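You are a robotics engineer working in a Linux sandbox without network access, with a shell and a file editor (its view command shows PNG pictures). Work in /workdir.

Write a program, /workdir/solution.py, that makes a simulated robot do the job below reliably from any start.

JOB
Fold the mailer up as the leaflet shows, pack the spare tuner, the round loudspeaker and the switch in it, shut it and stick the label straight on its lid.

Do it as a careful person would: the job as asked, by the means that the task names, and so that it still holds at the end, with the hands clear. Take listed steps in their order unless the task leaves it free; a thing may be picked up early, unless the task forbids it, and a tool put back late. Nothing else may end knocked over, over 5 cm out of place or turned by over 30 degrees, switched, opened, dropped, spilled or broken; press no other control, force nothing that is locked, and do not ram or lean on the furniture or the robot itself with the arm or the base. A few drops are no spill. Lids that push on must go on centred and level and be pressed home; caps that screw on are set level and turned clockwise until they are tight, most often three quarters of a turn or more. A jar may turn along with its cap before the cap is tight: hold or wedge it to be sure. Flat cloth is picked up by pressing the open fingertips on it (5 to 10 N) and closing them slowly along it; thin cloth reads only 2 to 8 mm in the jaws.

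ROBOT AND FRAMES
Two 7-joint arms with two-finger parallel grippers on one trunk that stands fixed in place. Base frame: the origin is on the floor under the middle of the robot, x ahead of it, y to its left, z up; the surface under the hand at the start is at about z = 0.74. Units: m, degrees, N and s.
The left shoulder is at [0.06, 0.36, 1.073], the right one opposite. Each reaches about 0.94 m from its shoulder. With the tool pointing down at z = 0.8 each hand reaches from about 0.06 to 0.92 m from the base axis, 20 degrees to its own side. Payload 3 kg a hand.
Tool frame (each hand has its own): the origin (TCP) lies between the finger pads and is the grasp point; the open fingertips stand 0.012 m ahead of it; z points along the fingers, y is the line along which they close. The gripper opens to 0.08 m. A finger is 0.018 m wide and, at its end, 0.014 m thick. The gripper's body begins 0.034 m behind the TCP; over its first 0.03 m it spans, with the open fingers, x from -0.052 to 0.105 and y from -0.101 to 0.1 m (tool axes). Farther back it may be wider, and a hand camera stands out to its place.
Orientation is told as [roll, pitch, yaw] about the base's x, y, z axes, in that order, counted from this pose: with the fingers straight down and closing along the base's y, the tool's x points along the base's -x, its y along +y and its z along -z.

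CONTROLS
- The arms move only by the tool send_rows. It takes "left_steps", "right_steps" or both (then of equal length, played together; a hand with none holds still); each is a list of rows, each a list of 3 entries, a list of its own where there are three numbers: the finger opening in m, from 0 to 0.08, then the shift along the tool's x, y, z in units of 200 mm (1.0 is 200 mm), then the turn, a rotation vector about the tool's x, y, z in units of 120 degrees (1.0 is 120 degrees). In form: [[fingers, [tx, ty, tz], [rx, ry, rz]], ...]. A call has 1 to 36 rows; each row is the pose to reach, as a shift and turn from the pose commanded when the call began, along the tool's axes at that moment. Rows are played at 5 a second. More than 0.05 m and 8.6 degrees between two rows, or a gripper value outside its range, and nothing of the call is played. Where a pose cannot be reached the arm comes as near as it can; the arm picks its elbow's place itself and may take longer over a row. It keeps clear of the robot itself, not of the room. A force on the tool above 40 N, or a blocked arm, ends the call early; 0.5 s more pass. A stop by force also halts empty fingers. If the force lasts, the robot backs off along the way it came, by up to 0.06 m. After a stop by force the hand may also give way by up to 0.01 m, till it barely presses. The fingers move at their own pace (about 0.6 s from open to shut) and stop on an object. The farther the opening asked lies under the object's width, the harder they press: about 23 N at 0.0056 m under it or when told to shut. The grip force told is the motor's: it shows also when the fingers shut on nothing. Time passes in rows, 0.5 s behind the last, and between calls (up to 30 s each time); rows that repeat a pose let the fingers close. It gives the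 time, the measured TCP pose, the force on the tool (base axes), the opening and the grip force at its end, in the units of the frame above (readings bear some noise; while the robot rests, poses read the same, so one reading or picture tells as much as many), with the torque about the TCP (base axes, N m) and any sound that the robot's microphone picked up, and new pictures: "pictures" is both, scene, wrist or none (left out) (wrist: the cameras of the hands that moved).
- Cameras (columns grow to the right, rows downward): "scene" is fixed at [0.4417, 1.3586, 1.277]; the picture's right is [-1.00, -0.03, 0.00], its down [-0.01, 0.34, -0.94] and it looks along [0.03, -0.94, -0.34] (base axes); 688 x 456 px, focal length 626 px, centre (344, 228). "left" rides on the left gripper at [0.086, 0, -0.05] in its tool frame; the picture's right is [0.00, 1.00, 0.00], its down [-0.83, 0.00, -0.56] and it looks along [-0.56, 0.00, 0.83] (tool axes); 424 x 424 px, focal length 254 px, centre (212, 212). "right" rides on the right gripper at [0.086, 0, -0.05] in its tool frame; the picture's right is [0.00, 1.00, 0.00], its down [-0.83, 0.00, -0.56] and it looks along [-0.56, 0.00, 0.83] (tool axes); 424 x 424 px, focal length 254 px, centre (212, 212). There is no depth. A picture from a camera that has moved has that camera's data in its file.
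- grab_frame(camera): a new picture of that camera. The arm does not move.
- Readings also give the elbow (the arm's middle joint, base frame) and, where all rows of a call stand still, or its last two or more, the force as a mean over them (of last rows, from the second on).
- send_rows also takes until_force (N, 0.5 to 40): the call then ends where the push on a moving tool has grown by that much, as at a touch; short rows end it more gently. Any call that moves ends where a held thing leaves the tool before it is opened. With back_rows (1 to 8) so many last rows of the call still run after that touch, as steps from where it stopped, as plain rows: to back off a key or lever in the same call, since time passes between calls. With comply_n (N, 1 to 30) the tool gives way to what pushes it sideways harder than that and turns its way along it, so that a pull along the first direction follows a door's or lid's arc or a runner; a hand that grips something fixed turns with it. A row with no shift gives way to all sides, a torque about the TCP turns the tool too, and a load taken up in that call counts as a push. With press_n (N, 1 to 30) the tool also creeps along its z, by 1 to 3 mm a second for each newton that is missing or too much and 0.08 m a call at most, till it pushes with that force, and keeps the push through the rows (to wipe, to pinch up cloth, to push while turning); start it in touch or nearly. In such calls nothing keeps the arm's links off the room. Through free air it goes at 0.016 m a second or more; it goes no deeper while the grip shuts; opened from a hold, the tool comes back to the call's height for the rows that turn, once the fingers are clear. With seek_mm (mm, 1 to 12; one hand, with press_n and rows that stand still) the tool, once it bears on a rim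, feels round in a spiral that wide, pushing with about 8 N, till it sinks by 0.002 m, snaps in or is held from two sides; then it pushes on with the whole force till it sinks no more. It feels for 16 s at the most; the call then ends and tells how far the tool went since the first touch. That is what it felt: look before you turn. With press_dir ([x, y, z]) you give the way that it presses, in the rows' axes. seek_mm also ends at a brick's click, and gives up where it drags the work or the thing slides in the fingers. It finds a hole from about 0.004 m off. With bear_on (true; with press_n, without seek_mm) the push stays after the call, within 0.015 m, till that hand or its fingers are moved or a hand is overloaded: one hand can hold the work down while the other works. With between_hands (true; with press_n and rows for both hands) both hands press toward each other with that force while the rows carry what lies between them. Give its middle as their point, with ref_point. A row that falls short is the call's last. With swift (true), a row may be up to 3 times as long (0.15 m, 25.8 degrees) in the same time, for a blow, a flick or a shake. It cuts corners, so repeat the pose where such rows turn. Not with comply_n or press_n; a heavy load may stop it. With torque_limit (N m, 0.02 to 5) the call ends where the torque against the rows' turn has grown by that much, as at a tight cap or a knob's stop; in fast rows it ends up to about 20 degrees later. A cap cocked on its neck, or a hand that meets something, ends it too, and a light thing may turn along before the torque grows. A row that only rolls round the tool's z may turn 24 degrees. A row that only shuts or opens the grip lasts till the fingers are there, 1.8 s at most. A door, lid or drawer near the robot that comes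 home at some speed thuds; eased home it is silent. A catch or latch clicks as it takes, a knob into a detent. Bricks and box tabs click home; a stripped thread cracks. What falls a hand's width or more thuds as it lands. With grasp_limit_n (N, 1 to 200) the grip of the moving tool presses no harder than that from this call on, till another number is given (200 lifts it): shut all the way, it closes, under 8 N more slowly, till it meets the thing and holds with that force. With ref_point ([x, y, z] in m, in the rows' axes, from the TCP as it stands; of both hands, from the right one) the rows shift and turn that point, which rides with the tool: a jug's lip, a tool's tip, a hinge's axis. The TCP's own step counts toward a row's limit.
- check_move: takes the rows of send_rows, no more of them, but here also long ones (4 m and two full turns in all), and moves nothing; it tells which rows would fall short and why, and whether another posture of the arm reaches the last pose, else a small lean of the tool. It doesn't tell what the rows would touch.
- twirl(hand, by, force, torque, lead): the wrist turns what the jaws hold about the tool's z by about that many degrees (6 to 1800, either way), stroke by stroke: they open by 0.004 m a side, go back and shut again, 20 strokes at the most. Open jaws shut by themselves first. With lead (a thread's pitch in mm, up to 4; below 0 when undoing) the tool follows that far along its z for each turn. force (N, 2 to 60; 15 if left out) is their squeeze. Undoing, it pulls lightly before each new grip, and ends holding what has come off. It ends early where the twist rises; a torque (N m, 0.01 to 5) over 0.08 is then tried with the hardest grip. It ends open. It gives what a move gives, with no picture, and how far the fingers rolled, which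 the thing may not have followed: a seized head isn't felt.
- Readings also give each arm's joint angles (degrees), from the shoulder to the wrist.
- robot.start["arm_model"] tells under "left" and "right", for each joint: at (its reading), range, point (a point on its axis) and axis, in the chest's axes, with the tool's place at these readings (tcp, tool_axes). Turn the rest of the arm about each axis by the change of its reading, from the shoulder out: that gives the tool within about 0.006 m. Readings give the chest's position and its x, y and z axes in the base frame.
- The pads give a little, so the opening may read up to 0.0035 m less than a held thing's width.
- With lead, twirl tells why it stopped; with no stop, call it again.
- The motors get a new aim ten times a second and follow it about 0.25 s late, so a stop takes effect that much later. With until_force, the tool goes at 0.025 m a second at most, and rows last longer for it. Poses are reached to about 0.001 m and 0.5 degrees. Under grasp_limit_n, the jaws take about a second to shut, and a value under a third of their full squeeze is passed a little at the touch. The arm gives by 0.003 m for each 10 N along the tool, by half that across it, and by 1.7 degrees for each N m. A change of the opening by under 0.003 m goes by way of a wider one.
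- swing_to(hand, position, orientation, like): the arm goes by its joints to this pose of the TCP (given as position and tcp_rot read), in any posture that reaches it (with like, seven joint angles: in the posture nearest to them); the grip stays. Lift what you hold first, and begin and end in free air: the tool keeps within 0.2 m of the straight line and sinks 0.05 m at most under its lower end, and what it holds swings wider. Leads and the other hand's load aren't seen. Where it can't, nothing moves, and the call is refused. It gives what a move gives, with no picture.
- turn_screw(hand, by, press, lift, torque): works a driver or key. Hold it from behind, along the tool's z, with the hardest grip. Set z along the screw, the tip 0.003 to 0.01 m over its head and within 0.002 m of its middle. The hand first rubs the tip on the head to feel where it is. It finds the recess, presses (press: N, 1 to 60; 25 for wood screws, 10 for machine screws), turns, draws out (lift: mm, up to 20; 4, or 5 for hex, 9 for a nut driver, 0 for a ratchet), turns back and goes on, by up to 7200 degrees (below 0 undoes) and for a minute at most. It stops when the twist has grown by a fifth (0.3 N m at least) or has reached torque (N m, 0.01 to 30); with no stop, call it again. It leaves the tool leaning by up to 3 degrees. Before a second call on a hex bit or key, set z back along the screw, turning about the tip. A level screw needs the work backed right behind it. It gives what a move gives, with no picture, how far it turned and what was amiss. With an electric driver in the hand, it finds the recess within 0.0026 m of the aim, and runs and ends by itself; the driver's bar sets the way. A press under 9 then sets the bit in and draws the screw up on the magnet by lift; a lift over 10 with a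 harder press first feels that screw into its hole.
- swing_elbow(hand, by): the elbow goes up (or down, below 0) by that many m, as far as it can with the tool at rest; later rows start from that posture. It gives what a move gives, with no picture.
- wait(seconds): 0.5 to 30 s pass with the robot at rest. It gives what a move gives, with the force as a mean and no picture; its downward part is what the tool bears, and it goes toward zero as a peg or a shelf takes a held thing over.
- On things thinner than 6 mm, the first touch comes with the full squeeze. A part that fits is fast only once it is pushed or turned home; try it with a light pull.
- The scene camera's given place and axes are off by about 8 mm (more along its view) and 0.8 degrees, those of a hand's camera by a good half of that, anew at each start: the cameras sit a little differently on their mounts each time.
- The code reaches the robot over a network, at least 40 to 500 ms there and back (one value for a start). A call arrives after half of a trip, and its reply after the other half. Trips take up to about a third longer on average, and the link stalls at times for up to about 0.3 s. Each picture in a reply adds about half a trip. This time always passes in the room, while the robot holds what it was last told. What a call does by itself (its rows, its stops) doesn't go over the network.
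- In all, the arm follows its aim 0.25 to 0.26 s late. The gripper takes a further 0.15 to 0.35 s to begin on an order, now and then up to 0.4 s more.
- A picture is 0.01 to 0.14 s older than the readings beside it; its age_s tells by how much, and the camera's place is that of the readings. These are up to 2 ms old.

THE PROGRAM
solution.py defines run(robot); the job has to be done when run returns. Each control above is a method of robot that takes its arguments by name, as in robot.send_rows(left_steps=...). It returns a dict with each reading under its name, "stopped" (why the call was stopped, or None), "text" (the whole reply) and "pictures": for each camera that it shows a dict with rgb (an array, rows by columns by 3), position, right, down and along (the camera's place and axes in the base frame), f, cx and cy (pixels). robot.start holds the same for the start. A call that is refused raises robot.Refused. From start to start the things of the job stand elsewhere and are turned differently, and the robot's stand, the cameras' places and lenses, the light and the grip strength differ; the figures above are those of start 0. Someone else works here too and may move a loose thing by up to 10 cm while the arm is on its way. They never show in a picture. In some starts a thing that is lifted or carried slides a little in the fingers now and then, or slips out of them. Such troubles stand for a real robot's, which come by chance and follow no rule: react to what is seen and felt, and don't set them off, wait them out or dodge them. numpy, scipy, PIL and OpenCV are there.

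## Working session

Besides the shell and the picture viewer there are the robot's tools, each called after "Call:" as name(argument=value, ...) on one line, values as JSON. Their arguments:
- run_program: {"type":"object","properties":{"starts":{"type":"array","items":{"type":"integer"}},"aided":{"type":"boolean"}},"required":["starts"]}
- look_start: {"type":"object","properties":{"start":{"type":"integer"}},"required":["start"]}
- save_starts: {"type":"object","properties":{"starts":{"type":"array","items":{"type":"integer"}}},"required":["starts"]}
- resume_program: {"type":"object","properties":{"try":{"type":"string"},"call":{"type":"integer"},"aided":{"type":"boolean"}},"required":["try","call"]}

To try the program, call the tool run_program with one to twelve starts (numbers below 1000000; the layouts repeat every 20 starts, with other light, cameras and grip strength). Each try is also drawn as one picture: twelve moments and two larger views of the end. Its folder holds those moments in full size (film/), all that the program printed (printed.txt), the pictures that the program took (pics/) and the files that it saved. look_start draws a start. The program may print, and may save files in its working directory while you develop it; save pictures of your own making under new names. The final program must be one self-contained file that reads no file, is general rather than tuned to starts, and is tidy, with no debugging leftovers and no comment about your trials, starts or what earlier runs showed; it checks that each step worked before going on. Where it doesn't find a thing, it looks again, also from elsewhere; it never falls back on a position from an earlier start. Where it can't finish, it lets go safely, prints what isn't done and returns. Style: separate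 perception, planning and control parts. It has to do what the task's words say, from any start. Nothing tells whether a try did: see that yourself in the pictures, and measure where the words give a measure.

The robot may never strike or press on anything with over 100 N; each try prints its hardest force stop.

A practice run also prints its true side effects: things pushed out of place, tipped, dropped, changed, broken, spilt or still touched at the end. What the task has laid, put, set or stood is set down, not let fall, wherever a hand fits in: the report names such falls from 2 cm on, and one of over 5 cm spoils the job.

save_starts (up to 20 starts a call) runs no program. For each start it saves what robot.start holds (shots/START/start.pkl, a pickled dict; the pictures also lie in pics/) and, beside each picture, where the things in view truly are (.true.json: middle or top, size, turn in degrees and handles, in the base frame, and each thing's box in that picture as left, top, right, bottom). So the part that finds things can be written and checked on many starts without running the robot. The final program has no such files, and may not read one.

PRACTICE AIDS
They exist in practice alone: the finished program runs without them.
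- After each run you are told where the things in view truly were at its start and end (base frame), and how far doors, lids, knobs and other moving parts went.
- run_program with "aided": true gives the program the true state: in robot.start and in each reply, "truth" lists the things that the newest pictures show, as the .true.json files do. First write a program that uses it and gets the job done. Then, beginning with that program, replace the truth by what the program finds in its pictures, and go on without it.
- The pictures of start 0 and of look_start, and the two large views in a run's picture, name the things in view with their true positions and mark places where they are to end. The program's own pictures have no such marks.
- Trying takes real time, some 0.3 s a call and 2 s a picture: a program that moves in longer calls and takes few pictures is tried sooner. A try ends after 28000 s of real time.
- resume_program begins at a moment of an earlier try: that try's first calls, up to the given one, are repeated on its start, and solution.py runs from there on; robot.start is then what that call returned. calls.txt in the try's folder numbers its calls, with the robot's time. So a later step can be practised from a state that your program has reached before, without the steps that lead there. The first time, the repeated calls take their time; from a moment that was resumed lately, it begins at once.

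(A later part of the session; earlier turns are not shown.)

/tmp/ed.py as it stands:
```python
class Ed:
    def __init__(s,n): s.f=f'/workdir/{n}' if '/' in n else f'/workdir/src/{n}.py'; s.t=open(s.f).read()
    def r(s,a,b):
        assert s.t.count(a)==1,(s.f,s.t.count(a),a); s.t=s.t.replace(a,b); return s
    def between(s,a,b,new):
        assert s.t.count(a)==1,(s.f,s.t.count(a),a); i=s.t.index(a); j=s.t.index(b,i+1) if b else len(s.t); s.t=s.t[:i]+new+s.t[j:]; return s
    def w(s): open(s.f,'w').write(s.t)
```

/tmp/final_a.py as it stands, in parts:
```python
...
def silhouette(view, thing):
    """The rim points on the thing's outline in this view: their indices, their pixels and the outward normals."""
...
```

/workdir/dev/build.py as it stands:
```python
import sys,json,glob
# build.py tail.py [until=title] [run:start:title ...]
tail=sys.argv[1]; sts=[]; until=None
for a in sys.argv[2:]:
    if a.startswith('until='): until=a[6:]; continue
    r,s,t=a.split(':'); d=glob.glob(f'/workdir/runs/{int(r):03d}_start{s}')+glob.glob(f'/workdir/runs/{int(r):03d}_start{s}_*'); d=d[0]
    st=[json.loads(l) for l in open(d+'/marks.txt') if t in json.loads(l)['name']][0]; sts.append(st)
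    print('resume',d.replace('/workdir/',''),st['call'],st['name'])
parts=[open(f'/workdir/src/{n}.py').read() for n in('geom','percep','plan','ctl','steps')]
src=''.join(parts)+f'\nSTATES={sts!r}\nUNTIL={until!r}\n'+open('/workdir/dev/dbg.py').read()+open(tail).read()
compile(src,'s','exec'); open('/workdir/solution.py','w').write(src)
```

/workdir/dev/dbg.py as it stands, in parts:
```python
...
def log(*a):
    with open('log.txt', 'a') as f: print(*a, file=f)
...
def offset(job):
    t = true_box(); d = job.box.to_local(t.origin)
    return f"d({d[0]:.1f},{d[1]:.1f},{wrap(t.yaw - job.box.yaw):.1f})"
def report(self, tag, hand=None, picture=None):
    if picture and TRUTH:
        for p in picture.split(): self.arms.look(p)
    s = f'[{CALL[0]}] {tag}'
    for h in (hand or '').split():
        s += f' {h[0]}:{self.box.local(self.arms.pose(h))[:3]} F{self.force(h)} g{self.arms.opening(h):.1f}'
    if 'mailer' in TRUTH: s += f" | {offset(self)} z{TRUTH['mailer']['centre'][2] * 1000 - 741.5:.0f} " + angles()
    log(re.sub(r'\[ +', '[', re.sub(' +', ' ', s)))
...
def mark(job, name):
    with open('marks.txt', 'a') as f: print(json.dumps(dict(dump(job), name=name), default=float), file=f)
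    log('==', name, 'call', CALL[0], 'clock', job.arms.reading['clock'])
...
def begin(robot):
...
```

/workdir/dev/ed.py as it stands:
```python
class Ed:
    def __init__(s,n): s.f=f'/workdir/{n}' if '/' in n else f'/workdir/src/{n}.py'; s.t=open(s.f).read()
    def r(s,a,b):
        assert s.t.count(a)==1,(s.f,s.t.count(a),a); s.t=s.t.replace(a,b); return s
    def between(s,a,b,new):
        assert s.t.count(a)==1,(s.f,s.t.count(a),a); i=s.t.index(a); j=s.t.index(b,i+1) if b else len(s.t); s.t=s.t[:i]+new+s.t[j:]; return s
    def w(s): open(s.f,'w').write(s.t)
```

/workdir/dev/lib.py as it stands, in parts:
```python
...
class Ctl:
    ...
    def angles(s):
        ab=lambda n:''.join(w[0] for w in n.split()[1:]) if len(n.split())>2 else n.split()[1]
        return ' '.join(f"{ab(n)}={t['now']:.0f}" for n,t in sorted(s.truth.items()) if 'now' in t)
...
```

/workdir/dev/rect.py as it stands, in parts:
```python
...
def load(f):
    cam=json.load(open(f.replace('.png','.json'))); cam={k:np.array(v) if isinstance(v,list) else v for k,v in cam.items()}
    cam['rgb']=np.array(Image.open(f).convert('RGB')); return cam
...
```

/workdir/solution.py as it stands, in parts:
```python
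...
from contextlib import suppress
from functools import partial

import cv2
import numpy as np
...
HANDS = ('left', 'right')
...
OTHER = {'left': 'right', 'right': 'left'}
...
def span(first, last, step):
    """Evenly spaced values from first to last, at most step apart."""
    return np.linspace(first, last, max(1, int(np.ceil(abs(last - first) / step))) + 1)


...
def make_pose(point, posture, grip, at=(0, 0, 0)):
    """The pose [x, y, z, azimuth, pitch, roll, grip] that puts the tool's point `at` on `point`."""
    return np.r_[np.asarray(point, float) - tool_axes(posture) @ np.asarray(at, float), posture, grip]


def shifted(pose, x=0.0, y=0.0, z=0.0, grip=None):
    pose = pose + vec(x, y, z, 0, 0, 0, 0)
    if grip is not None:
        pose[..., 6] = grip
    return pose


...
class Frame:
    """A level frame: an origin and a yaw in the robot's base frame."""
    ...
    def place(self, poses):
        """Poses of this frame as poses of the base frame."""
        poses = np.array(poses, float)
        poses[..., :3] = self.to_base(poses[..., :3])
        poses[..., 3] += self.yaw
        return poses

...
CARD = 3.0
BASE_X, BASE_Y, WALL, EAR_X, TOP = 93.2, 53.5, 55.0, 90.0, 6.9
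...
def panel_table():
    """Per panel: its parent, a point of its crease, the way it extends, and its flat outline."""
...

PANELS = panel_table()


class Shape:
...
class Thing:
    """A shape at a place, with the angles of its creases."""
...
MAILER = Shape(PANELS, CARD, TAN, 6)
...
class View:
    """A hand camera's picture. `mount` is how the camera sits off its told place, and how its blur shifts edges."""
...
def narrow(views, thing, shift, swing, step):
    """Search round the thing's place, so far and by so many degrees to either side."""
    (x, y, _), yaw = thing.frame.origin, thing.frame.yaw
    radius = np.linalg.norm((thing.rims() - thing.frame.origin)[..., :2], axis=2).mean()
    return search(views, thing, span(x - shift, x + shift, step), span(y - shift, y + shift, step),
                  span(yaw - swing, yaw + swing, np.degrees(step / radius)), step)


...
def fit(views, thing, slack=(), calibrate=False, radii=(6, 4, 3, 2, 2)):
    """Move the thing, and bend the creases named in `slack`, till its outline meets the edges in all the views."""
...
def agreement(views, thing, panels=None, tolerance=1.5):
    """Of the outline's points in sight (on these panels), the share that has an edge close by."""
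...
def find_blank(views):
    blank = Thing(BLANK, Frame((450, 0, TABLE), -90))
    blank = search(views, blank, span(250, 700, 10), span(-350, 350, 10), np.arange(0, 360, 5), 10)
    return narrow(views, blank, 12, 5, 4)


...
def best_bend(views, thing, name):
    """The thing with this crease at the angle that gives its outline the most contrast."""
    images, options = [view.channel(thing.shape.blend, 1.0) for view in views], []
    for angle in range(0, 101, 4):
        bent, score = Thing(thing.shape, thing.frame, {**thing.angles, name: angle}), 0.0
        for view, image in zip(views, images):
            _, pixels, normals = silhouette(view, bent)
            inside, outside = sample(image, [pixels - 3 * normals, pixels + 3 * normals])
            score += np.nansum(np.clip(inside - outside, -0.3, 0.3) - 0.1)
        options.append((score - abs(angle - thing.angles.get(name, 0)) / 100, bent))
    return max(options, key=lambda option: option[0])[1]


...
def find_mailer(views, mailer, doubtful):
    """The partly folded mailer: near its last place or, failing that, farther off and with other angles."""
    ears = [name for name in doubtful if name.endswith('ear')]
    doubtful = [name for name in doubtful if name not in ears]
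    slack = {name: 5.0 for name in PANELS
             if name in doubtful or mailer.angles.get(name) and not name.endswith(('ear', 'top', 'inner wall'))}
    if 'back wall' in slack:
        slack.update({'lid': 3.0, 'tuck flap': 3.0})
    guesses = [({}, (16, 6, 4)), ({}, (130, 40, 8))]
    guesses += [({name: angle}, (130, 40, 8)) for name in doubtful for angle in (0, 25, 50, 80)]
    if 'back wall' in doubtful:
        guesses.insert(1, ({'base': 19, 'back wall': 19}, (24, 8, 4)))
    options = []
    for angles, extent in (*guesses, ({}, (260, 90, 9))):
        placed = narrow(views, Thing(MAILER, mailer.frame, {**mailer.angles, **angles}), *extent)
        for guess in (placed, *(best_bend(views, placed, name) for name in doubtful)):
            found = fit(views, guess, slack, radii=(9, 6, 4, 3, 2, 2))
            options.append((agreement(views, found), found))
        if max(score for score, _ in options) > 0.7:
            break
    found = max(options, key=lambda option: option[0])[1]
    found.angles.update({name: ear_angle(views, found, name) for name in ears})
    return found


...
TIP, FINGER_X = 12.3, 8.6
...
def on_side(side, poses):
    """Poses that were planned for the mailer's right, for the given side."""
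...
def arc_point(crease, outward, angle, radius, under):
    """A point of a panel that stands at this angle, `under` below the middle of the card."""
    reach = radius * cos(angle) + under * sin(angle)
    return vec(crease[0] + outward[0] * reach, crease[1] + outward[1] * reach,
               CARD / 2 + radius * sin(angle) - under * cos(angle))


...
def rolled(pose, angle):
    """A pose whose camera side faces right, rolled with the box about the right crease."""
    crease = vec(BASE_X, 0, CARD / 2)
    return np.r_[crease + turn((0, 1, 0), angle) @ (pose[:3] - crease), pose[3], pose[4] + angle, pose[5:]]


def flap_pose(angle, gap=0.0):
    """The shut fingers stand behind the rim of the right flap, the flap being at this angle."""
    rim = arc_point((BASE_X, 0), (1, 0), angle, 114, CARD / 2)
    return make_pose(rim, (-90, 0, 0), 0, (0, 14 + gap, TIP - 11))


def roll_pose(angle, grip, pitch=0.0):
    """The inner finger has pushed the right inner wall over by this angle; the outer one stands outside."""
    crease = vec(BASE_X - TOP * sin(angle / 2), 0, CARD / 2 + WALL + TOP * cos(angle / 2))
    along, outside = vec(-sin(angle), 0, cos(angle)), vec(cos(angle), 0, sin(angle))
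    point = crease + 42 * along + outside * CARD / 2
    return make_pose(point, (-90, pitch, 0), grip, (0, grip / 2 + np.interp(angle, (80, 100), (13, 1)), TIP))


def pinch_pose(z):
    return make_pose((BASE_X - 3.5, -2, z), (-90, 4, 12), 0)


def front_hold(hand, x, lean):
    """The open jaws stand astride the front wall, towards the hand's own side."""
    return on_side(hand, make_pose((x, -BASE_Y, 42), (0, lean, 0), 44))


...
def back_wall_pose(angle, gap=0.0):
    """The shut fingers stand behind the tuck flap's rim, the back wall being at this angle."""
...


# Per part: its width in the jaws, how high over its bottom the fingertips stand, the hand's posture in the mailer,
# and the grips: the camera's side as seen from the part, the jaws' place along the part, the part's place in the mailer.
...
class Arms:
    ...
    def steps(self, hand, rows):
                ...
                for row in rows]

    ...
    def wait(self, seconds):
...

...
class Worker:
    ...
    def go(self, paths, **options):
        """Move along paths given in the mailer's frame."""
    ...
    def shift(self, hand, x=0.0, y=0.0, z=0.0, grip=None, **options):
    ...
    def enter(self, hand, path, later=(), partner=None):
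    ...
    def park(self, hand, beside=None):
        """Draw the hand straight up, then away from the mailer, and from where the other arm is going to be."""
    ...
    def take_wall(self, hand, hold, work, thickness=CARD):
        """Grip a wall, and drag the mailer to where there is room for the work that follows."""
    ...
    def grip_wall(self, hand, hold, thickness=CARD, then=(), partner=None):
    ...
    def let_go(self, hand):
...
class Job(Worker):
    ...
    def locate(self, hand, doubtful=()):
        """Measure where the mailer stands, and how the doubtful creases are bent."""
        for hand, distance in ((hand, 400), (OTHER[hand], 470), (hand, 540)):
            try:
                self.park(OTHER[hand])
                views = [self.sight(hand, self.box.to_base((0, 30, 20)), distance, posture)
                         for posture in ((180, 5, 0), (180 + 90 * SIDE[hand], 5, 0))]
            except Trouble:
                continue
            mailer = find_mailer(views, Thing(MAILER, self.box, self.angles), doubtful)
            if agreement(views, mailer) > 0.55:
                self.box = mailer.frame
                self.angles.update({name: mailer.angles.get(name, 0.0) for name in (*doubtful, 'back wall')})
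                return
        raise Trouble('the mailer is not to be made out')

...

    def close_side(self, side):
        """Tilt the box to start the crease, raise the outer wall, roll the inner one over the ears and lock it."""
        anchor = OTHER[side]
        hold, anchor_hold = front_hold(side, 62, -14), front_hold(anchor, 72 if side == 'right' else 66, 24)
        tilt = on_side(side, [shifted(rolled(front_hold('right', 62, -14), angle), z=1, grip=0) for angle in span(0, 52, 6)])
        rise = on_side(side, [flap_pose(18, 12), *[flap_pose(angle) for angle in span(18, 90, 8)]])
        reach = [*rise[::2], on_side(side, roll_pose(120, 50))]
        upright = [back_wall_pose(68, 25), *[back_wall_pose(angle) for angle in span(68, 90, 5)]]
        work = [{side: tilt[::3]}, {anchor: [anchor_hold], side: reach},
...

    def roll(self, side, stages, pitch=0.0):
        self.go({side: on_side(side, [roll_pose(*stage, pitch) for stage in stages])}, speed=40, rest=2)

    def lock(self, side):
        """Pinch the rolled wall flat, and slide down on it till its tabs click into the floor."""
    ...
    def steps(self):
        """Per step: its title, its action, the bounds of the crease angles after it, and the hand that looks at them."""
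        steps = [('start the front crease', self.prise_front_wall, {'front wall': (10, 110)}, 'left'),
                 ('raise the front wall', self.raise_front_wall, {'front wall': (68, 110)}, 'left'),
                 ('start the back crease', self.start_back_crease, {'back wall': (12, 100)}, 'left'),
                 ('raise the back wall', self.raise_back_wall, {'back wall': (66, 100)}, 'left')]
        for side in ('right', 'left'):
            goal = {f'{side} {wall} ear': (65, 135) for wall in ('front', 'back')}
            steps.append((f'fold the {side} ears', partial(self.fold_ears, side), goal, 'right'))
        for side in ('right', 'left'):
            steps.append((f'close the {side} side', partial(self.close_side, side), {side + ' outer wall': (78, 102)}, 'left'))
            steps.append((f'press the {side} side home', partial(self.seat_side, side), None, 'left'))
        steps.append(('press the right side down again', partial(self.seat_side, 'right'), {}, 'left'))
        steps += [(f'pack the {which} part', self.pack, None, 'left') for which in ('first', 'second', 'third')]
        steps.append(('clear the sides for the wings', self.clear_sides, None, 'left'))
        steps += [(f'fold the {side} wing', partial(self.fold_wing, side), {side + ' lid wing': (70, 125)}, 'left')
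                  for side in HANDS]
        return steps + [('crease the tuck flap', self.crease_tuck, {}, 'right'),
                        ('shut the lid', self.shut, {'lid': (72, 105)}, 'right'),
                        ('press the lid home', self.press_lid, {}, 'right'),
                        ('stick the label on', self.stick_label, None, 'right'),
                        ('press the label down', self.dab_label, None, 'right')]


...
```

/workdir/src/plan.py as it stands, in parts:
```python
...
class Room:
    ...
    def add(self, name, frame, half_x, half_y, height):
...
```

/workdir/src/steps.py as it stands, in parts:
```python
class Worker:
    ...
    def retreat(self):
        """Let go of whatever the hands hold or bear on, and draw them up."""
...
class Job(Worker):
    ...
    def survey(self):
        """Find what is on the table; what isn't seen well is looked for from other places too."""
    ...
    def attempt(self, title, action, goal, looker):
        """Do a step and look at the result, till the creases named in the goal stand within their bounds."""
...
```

View /tmp/v.png

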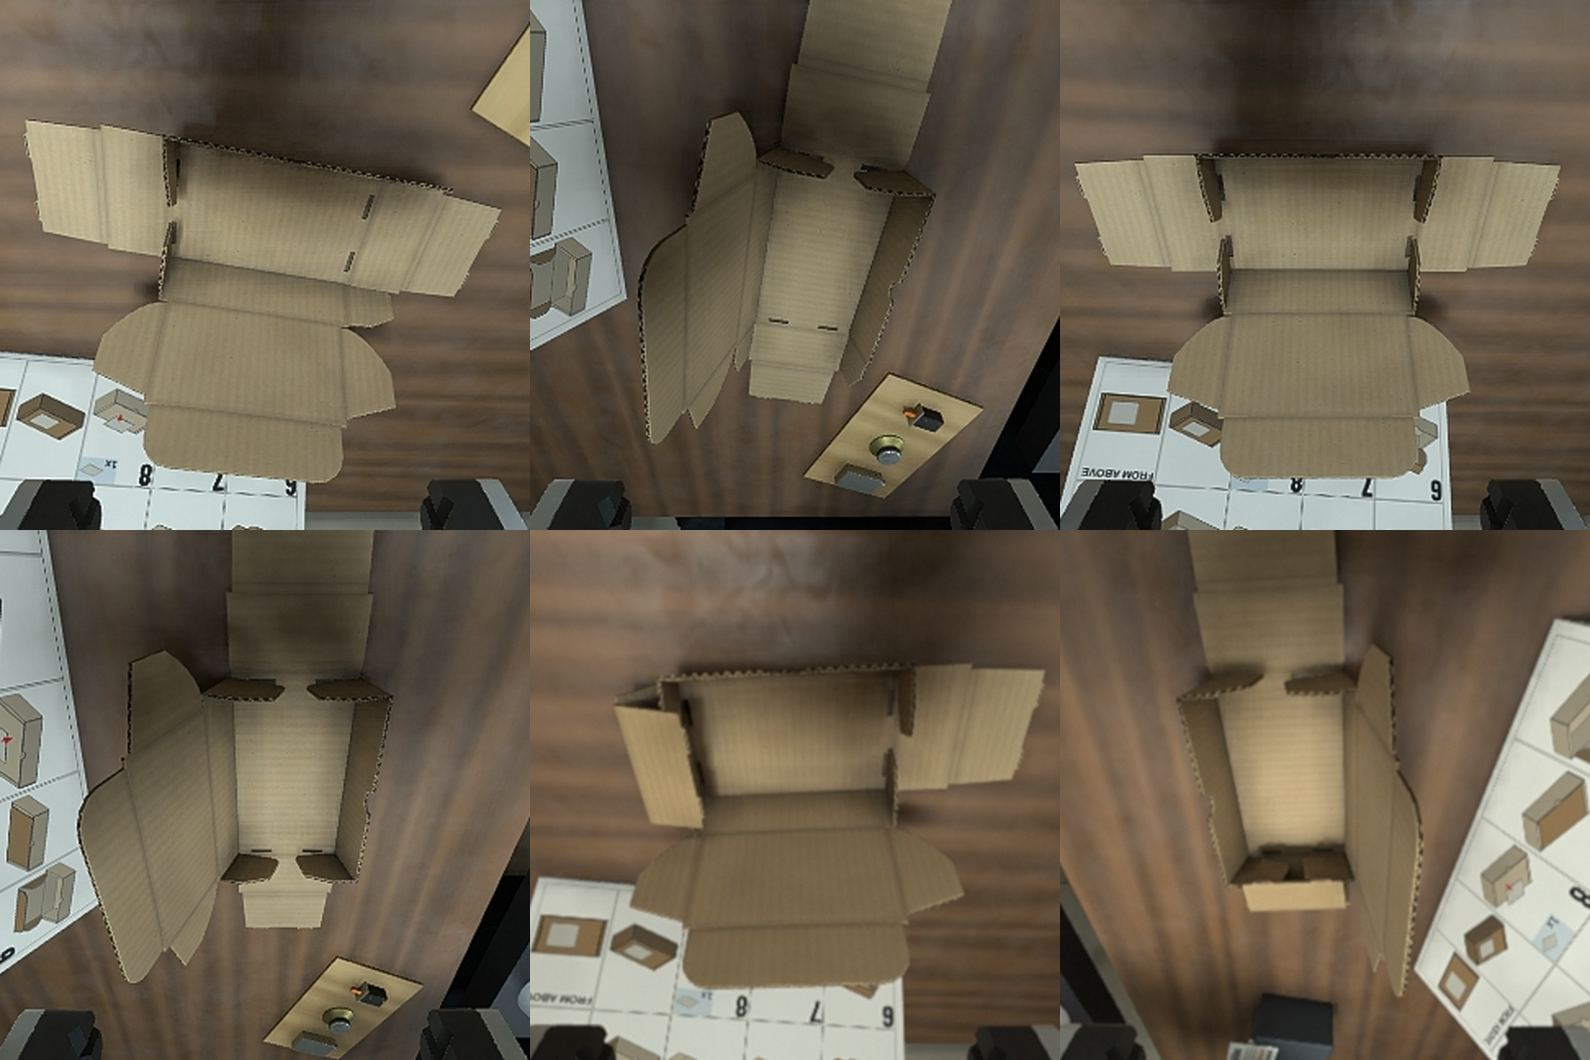

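```bash
cd /workdir; ls runs/092_start106/pics | grep png | tr '\n' ' ' | cut -c1-700; echo; cat dev/x27.py | head -30; grep -n "def report" -A22 dev/dbg.py | cut -c1-170
```

```text
000_left.png 000_right.png 000_scene.png 003_left.png 007_right.png 012_left.png 016_left.png 019_left.png 024_right.png 028_right.png 032_right.png 081_left.png 085_left.png 119_left.png 122_left.png 154_left.png 158_left.png 185_left.png 188_left.png 222_right.png 226_right.png 261_right.png 265_right.png 329_left.png 332_left.png 400_left.png 404_left.png 458_left.png 461_left.png 500_left.png 503_left.png 506_left.png 510_left.png 524_left.png 537_left.png 540_left.png 543_left.png 547_left.png 551_left.png 558_right.png 572_left.png 575_left.png 578_left.png 582_left.png 586_left.png 594_right.png 607_left.png 610_left.png 613_left.png 617_left.png 621_left.png 629_right.png 645_left.pn

exec(open('/workdir/dev/x20.py').read().split("def one")[0])
s=[x for x in map(json.loads,open('/workdir/runs/090_start38/marks.txt')) if 'raise the back' in x['name']][0]; S[18]=s
j=job(18); j.room.add('parts', j.board, 38, 105, 28)
for x,pitch,lean in ((10,5,-25),(30,5,-25),(30,11,-25),(10,11,-25)):
    push=lambda a,g=0.: push_pose((x, BASE_Y), vec(0, 1), BACK_CHAIN, a, (-90, lean, 0), 50, g, 12)
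    sweep=[push(a) for a in span(12,146,5)]; st={'left':[press_pose(-192,0,(180,pitch,0),50)],'right':[push(12,25),*sweep[::3]]}
    out=[]
    for p in ((420,120,-90),(450,45,-60),(405,-30,-90),(450,90,-120),(465,120,-130),(450,45,-120),(420,40,-100)):
        F=Frame((p[0],p[1],740),p[2]); out.append(stage_strain(j.room,j.models,{h:F.place(v) for h,v in st.items()}))
    print(x,pitch,np.round(out))
52:def report(self, tag, hand=None, picture=None):
53-    if picture and TRUTH:
54-        for p in picture.split(): self.arms.look(p)
55-    s = f'[{CALL[0]}] {tag}'
56-    for h in (hand or '').split():
57-        s += f' {h[0]}:{self.box.local(self.arms.pose(h))[:3]} F{self.force(h)} g{self.arms.opening(h):.1f}'
58-    if 'mailer' in TRUTH: s += f" | {offset(self)} z{TRUTH['mailer']['centre'][2] * 1000 - 741.5:.0f} " + angles()
59-    log(re.sub(r'\[ +', '[', re.sub(' +', ' ', s)))
60-Worker.report = report
61-def dump(job):
62-    f = lambda t: t and [t.origin.tolist(), t.yaw]
63-    return dict(call=CALL[0], clock=job.arms.reading['clock'], aim={h: job.arms.aim[h].tolist() for h in HANDS}, box=f(job.box), truth=TRUTH, angles=job.angles, mounts
64-                board=f(job.board), label=f(job.label), leaflet=f(job.room.leaflet), edge=job.room.edge_x, wall=job.room.wall_y, extra={k: v for k, v in vars(job).item
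65-def mark(job, name):
66-    with open('marks.txt', 'a') as f: print(json.dumps(dict(dump(job), name=name), default=float), file=f)
67-    log('==', name, 'call', CALL[0], 'clock', job.arms.reading['clock'])
68-def located(self, views, mailer):
69-    s = f'[{CALL[0]}] LOCATED {agreement(views, mailer):.2f} '; E = mailer.angles
70-    with open('looks.txt', 'a') as f: print(json.dumps(dict(dump(self), true=[true_box().origin.tolist(), true_box().yaw] if TRUTH else None, before=BEFORE, places=[v.
71-    if 'mailer' in TRUTH:
72-        T = true_angles(); t = true_box(); d = mailer.frame.to_local(t.origin)
73-        s += f"d({d[0]:.1f},{d[1]:.1f},{wrap(t.yaw - mailer.frame.yaw):.1f}) " + ' '.join(f"{short(n)}={T[n]:.0f}/{E.get(n, 0):.0f}" for n in T if n in BEFORE['doubtfu
74-        if np.linalg.norm(d) > 3 or abs(wrap(t.yaw - mailer.frame.yaw)) > 2: s += ' BAD BOX'
```

```bash
cd /workdir; python -c "
from PIL import Image
d='runs/092_start106/'
ims=[Image.open(d+'pics/'+n+'.png').convert('RGB') for n in ('329_left','332_left','400_left','404_left','458_left','461_left')]
W=Image.new('RGB',(1410,940))
for k,i in enumerate(ims): W.paste(i.crop((50,0,374,324)).resize((470,470),Image.LANCZOS),(k%3*470,k//3*470))
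W.save('/tmp/v.png')
"; sed -n 300,405p runs/092_start106/calls.txt | awk '{printf "%s:%s:%s ", $1,$2,substr($4,1,2)}'; cat runs/092_start109/pics/325_left.json | head -c 600
```

```text
300:748.2:ch 301:750.1:se 302:751.5:se 303:753.9:se 304:756.6:se 305:761.6:se 306:772.3:wa 307:777.4:se 308:779.8:se 309:781.1:se 310:782.9:se 311:785.1:sw 312:788.6:sw 313:788.8:ch 314:790.8:se 315:792.1:se 316:794.5:se 317:795.6:se 318:797.4:sw 319:797.6:ch 320:799.7:se 321:804.6:se 322:807.6:se 323:814.4:wa 324:817.3:se 325:819.5:se 326:820.6:se 327:822.4:se 328:825.5:sw 329:827.5:se 330:830.7:se 331:832.8:se 332:835.0:se 333:837.2:se 334:839.2:se 335:841.3:se 336:843.2:se 337:845.2:se 338:847.2:se 339:849.1:se 340:851.1:se 341:853.0:se 342:855.0:se 343:856.7:se 344:857.9:se 345:861.0:se 346:862.2:se 347:864.1:se 348:865.8:sw 349:867.5:se 350:868.8:wa 351:869.0:gr 352:872.6:sw 353:873.9:wa 354:874.1:gr 355:877.3:sw 356:880.1:sw 357:880.3:ch 358:882.3:se 359:883.6:se 360:885.8:se 361:888.5:se 362:893.5:se 363:904.2:wa 364:909.3:se 365:911.5:se 366:912.9:se 367:914.6:se 368:918.1:sw 369:921.4:sw 370:923.5:sw 371:925.6:sw 372:925.8:ch 373:927.7:se 374:929.0:se 375:931.4:se 376:932.5:se 377:935.6:sw 378:935.9:ch 379:938.0:se 380:943.0:se 381:946.0:se 382:952.7:wa 383:955.6:se 384:958.4:se 385:959.5:se 386:961.4:se 387:963.5:sw 388:965.5:sw 389:968.5:sw 390:970.0:se 391:973.0:se 392:974.2:se 393:975.7:se 394:977.3:se 395:979.5:se 396:981.2:se 397:983.2:se 398:985.3:se 399:986.4:se 400:988.4:se 401:989.5:se 402:991.2:se 403:993.0:sw 404:994.7:se 405:996.0:wa {"position": [0.3583, 0.0451, 1.1162], "right": [0.0002, 1.0, -0.0004], "down": [0.7763, 0.0001, 0.6304], "along": [0.6304, -0.0004, -0.7763], "f": 254.5, "cx": 212.0, "cy": 212.0, "age_s": 0.039}
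```

View /tmp/v.png

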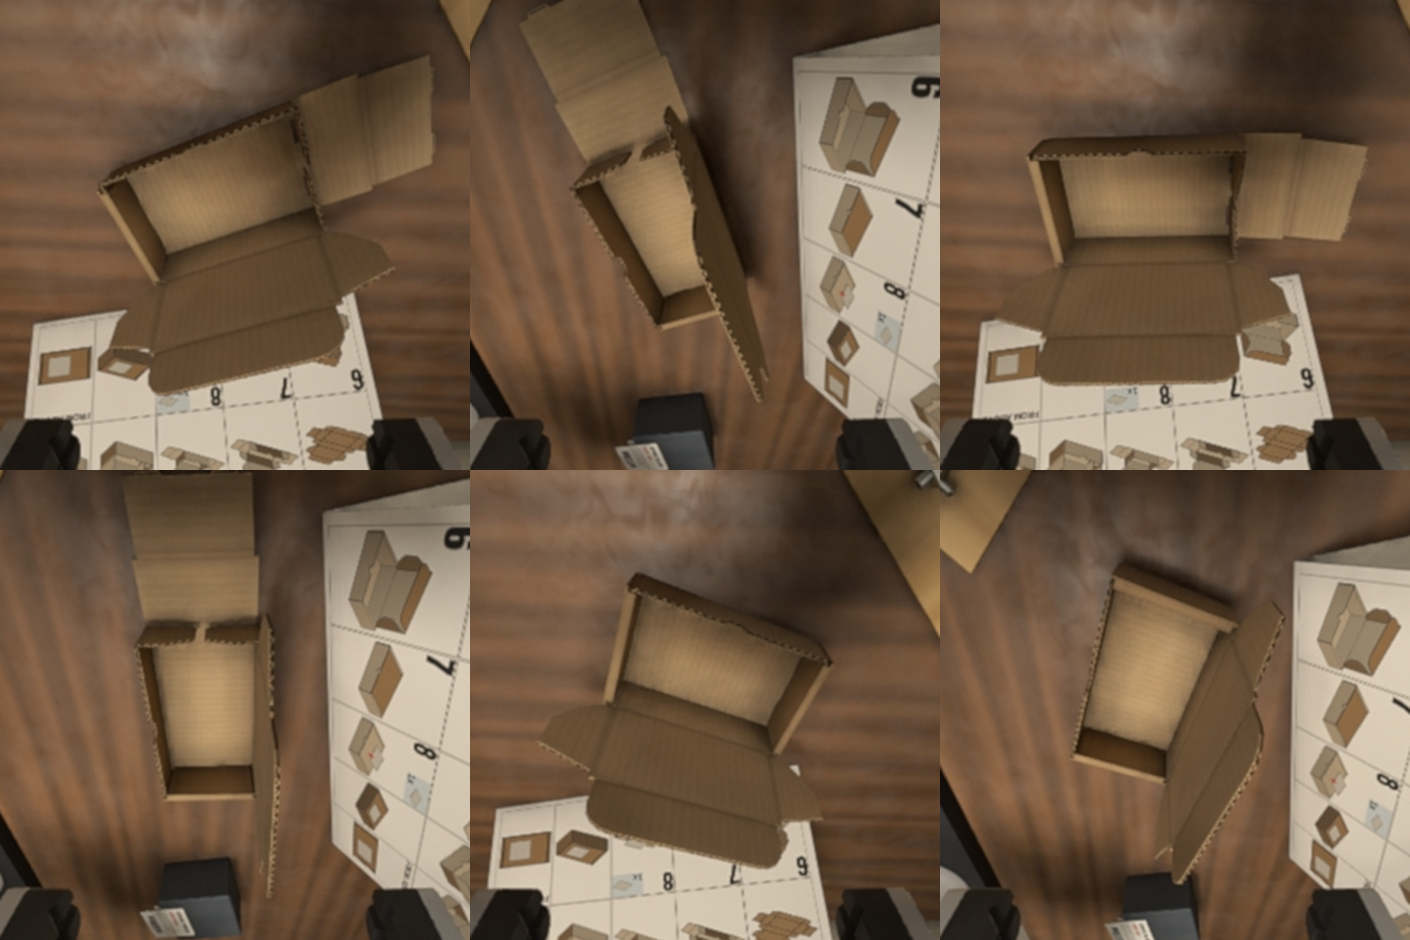

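```bash
cd /workdir; cp -r src old/src_1440; cat > /tmp/e5.py <<'EOF'
exec(open('/workdir/dev/ed.py').read())
Ed('geom').r("PANELS = panel_table()\n","PANELS = panel_table()\nROLLED = [name for name in PANELS if name.endswith(('top', 'inner wall'))]\n").r("from functools import partial\n","from functools import partial\nfrom itertools import product\n").w()
p=Ed('percep')
p.r('''    """The thing with this crease at the angle that gives its outline the most contrast."""
''','''    """The thing with this crease at the angle that gives its outline the most contrast; a side wall rolled or straight."""
''')
p.r('''    for angle in range(0, 101, 4):
        bent, score = Thing(thing.shape, thing.frame, {**thing.angles, name: angle}), 0.0
''','''    beyond = [crease for crease in ROLLED if name == crease.split()[0] + ' outer wall']
    for angle, roll in product(range(0, 101, 4), (0, 90) if beyond else (0,)):
        bent, score = Thing(thing.shape, thing.frame, {**thing.angles, name: angle, **dict.fromkeys(beyond, roll)}), 0.0
''')
p.r("not name.endswith(('ear', 'top', 'inner wall'))}","not name.endswith('ear') and name not in ROLLED}")
p.w()
e=Ed('steps')
e.r("for name in (*doubtful, 'back wall')})","for name in (*doubtful, 'back wall', *ROLLED)})")
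e.between("    def close_side(self, side):","    def roll(self, side",'''    def start_side_crease(self, side):
        """Tilt the box over its side flap."""
        hold = front_hold(side, 62, -14)
        tilt = on_side(side, [shifted(rolled(front_hold('right', 62, -14), angle), z=1, grip=0) for angle in span(0, 52, 6)])
        self.take_wall(side, hold, [{side: tilt[::3]}, *side_work(side)])
        self.go({side: tilt}, speed=60, spin=20, rest=2)
        self.report('tilted', side)
        self.arms.wait(10)
        self.go({side: [*tilt[::-1], shifted(hold, grip=0)]}, speed=60, spin=20, rest=2)
        self.angles[side + ' outer wall'] = 24
        self.let_go(side)

    def close_side(self, side):
        """Raise the outer wall, roll the inner one over the ears and lock it; a wall that has sprung open is gathered up."""
        anchor, work, pinch = OTHER[side], side_work(side), on_side(side, pinch_pose(24))
        if self.failed_at:
            self.take_wall(side, front_hold(side, 62, -14), [{side: [front_hold(side, 62, -14)]}, *work])
            self.let_go(side)
        self.park(side)
        self.grip_wall(anchor, work[0][anchor][0], partner=self.box.place(work[0][side]))
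        self.shift(anchor, z=-3, speed=10)
        if self.angles[side + ' inner wall']:
            path = on_side(side, gather_path(self.angles[side + ' outer wall']))
            self.enter(side, path, later=[pinch])
            self.go({side: path[1:]}, speed=30, rest=2)
            self.report('gathered', side + ' ' + anchor, 'scene')
        else:
            self.enter(side, work[0][side], later=[pinch])
            self.go({side: on_side(side, [flap_pose(angle) for angle in span(18, 90, 8)])}, speed=60, rest=2)
            self.report('90', side + ' ' + anchor, 'scene')
            self.roll(side, [(10, 12), (25, 30), (40, 45), (55, 60), (70, 70), (85, 70)])
            self.arms.wait(6)
            self.roll(side, [(95, 70), (105, 66)])
        self.roll(side, [(112, 50), (125, 44), (132, 40)])
        if side == 'right':
            self.arms.wait(4)
            self.roll(side, [(125, 44), (113, 49)])
        self.let_go(anchor)
        if side == 'right':
            self.enter(anchor, work[1][anchor])
            self.go({anchor: work[1][anchor][1:]}, speed=40, rest=2)
        else:
            self.park(anchor)
        self.lock(side)
        if side == 'right':
            self.shift(anchor, y=40, z=20)
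        self.angles.update({side + ' outer wall': 90, side + ' wall top': 90, side + ' inner wall': 90, 'back wall': 86,
                            'front wall': 88, side + ' front ear': 90, side + ' back ear': 90})

''')
e.r("""            steps.append((f'close the {side} side', partial(self.close_side, side), {side + ' outer wall': (78, 102)}, 'left'))
""","""            wall = side + ' outer wall'
            steps.append((f'start the {side} crease', partial(self.start_side_crease, side), {wall: (17, 60)}, 'left'))
            steps.append((f'close the {side} side', partial(self.close_side, side), {wall: (78, 102)}, 'left'))
""")
e.w()
q=Ed('plan')
q.r('''def pinch_pose(z):''','''def gather_path(angle):
    """The open jaws come down astride the right wall, which is rolled but leans out at this angle, and set it upright."""
    path = []
    for bend, gap, grip in zip(np.linspace(angle, 88, 4), (10, 0, 0, 0), (80, 76, 70, 64)):
        rim = arc_point((BASE_X, 0), (1, 0), bend, WALL, CARD / 2) + (gap, 0, -8 - gap / 3)
        path.append(make_pose(rim, (-90, 0, 0), grip, (0, -grip / 2, TIP)))
    return [shifted(path[0], z=20), *path]


def pinch_pose(z):''')
q.r('''# Per part: its width''','''def side_work(side):
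    """The stages of closing a side: the other hand holds the front wall, and for the first side then the back wall upright."""
    reach = on_side(side, [flap_pose(18, 12), *[flap_pose(angle) for angle in span(26, 90, 16)], roll_pose(120, 50)])
    work = [{OTHER[side]: [front_hold(OTHER[side], 72 if side == 'right' else 66, 24)], side: reach}]
    if side == 'right':
        upright = [back_wall_pose(68, 25), *[back_wall_pose(angle) for angle in span(68, 90, 8)]]
        work.append({'right': [reach[-1], pinch_pose(24)], 'left': upright})
    return work


# Per part: its width''')
q.w()
EOF
python /tmp/e5.py; python dev/final.py; cat > dev/x28.py <<'EOF'
import json,sys,numpy as np,time
from PIL import Image
exec(open('/workdir/solution.py').read())
def pic(run,n):
    d=json.load(open(f'/workdir/runs/{run}/pics/{n}.json')); d['rgb']=np.array(Image.open(f'/workdir/runs/{run}/pics/{n}.png').convert('RGB')); return d
base={'front wall':82,'back wall':74,**{f'{s} {w} ear':95 for s in HANDS for w in('front','back')}}
closed=lambda s:{s+' outer wall':90,s+' wall top':90,s+' inner wall':90,'back wall':86,'front wall':88,s+' front ear':90,s+' back ear':90}
for run,cal,cases in (('092_start109',('011_left','015_left','018_left'),[(('325_left','328_left'),'right',{}),(('369_left','372_left'),'right',{})]),
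                      ('092_start106',('012_left','016_left','019_left'),[(('329_left','332_left'),'right',{}),(('400_left','404_left'),'left',closed('right')),(('458_left','461_left'),'left',closed('right'))])):
    m=np.zeros(7); V=[View(pic(run,n),m) for n in cal]; fit(V,find_blank(V),calibrate=True,radii=(9,6,4,3,2,2))
    for names,side,more in cases:
        V=[View(pic(run,n),m) for n in names]; th=Thing(MAILER,Frame((480,0,740),-90),{**base,**more,**closed(side)})
        th=narrow(V,narrow(V,th,200,50,9),10,5,3); t=time.time()
        f=find_mailer(V,th,[side+' outer wall'])
        print(run,names,f.frame.origin.round(1),round(f.frame.yaw,1),'%.2f'%agreement(V,f),{k:round(float(v)) for k,v in f.angles.items() if k.startswith(side) and 'ear' not in k},round(time.time()-t,1))
        if '325' in names[0]:
            g=fit(V,Thing(MAILER,f.frame,{**f.angles,'right wall top':65,'right inner wall':60}),{'right outer wall':8,'right wall top':10,'right inner wall':10,'back wall':5,'front wall':5})
            print({k:round(float(v)) for k,v in g.angles.items()})
EOF
python dev/x28.py
```

```text
once: []
unknown: set() set()
2077 lines; long: []
092_start109 ('325_left', '328_left') [505.5  41.2 740. ] -87.1 0.75 {'right outer wall': 100, 'right wall top': 90, 'right inner wall': 90} 0.7
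{'front wall': 77, 'back wall': 80, 'left front ear': 95, 'left back ear': 95, 'right front ear': 90, 'right back ear': 90, 'right outer wall': 100, 'right wall top': 65, 'right inner wall': 60, 'lid': 3, 'tuck flap': 0}
092_start109 ('369_left', '372_left') [528.5 152.6 740. ] -99.4 0.76 {'right outer wall': 52, 'right wall top': 90, 'right inner wall': 90} 0.6
092_start106 ('329_left', '332_left') [492.3 -16.5 740. ] -70.2 0.89 {'right outer wall': 90, 'right wall top': 90, 'right inner wall': 90} 0.7
092_start106 ('400_left', '404_left') [497.7 -41.2 740. ] -88.6 0.88 {'left outer wall': 12, 'left wall top': 0, 'left inner wall': 0} 0.7
092_start106 ('458_left', '461_left') [465.4  30.1 740. ] -109.8 0.88 {'left outer wall': 90, 'left wall top': 90, 'left inner wall': 90} 0.7
```

```bash
cd /workdir; cat > dev/x29.py <<'EOF'
exec(open('/workdir/dev/x28.py').read().split('for run,cal')[0])
run='092_start109'; m=np.zeros(7); V=[View(pic(run,n),m) for n in ('011_left','015_left','018_left')]; fit(V,find_blank(V),calibrate=True,radii=(9,6,4,3,2,2))
V=[View(pic(run,n),m) for n in ('325_left','328_left')]
W=Image.new('RGB',(1500,1000))
for k,(o,t,i) in enumerate(((100,90,90),(55,90,90),(55,65,60))):
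    th=Thing(MAILER,Frame((505.5,41.2,740),-87.1),{**base,'front wall':77,'back wall':80,'right outer wall':o,'right wall top':t,'right inner wall':i})
    g=fit(V,th,{'right outer wall':5,'back wall':5,'front wall':5,'lid':3,'tuck flap':3},radii=(9,6,4,3,2,2))
    print(g.frame.origin.round(1),round(g.frame.yaw,1),round(g.angles['right outer wall']),'%.2f'%agreement(V,g), '%.2f'%agreement(V,g,['right outer wall','right wall top','right inner wall']))
    for j,v in enumerate(V):
        im=cv2.resize(np.uint8(v.rgb),None,fx=2,fy=2,interpolation=cv2.INTER_CUBIC)
        for p in silhouette(v,g)[1]: cv2.circle(im,tuple(np.int32(2*p+1)),1,(0,255,0),-1)
        W.paste(Image.fromarray(im[110:610,170:670]),(k*500,j*500))
W.save('/tmp/v.png')
EOF
python dev/x29.py
```

```text
[505.5  41.2 740. ] -87.1 100 0.73 0.07
[505.7  41.  740. ] -87.0 47 0.72 0.32
[505.7  40.9 740. ] -87.0 48 0.82 0.70
```

View /tmp/v.png

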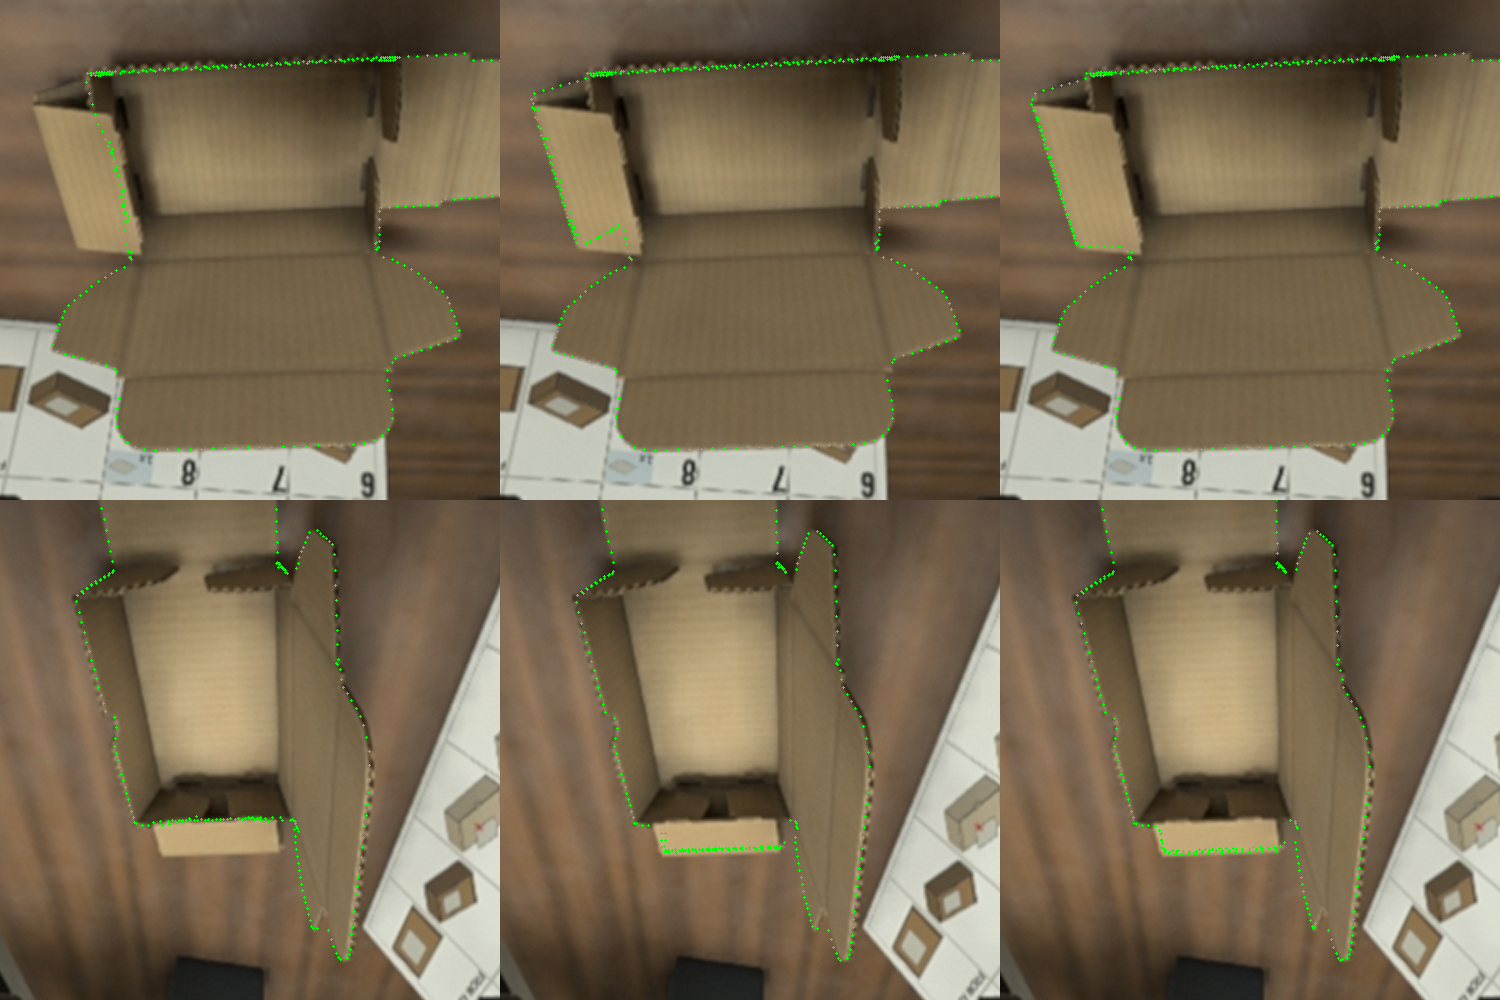

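```bash
cd /workdir; cat > /tmp/e6.py <<'EOF'
exec(open('/workdir/dev/ed.py').read())
p=Ed('percep')
p.r('''    for angle, roll in product(range(0, 101, 4), (0, 90) if beyond else (0,)):
        bent, score = Thing(thing.shape, thing.frame, {**thing.angles, name: angle, **dict.fromkeys(beyond, roll)}), 0.0
''','''    for angle, share in product(range(0, 101, 4), (0, 1) if beyond else (0,)):
        roll = dict.fromkeys(beyond, share * np.interp(angle, (60, 84), (63, 90)))
        bent, score = Thing(thing.shape, thing.frame, {**thing.angles, name: angle, **roll}), 0.0
''').w()
EOF
python /tmp/e6.py; python dev/final.py; python dev/x28.py | grep -v "^{"
cat > dev/t2.py <<'EOF'
def run(robot):
    job = begin(robot); steps = job.steps(); names = [s[0] for s in steps]
    orig, done = job.lock, set()
    def lock(side):
        if side in done: return orig(side)
        done.add(side)
        job.roll(side, [(135, 40), (143, 34)], 4)
        for grips in ((31, 28), (24, 20), (16, 12)):
            path = [make_pose((BASE_X + 2, -2, 41), (-90, 4, 12), grip, (0, -grip / 2, -7)) for grip in grips]
            job.go({side: on_side(side, path)}, speed=8, spin=15, rest=3)
        job.arms.wait(15); job.report(('no lock', job.arms.clicks), side)
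        job.shift(side, grip=70, rest=3, grasp_limit_n=200); job.shift(side, z=60)
    job.lock = lock
    try:
        job.survey()
        if TRUTH: log('   survey', offset(job))
        for s in steps:
            mark(job, s[0])
            if UNTIL and UNTIL in s[0]: return
            job.attempt(*s)
        mark(job, 'end')
    except Trouble as e:
        log('GAVE UP', e)
    job.retreat()
EOF
python dev/build.py dev/t2.py "until=press the right side down"
```

```text
once: []
unknown: set() set()
2078 lines; long: []
092_start109 ('325_left', '328_left') [505.6  40.9 740. ] -87.0 0.81 {'right outer wall': 49, 'right wall top': 63, 'right inner wall': 63} 0.8
092_start109 ('369_left', '372_left') [528.5 152.6 740. ] -99.4 0.76 {'right outer wall': 52, 'right wall top': 90, 'right inner wall': 90} 0.7
092_start106 ('329_left', '332_left') [492.3 -16.5 740. ] -70.2 0.89 {'right outer wall': 90, 'right wall top': 90, 'right inner wall': 90} 0.8
092_start106 ('400_left', '404_left') [497.7 -41.2 740. ] -88.6 0.88 {'left outer wall': 12, 'left wall top': 0, 'left inner wall': 0} 0.8
092_start106 ('458_left', '461_left') [465.4  30.1 740. ] -109.8 0.88 {'left outer wall': 90, 'left wall top': 90, 'left inner wall': 90} 0.8
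```

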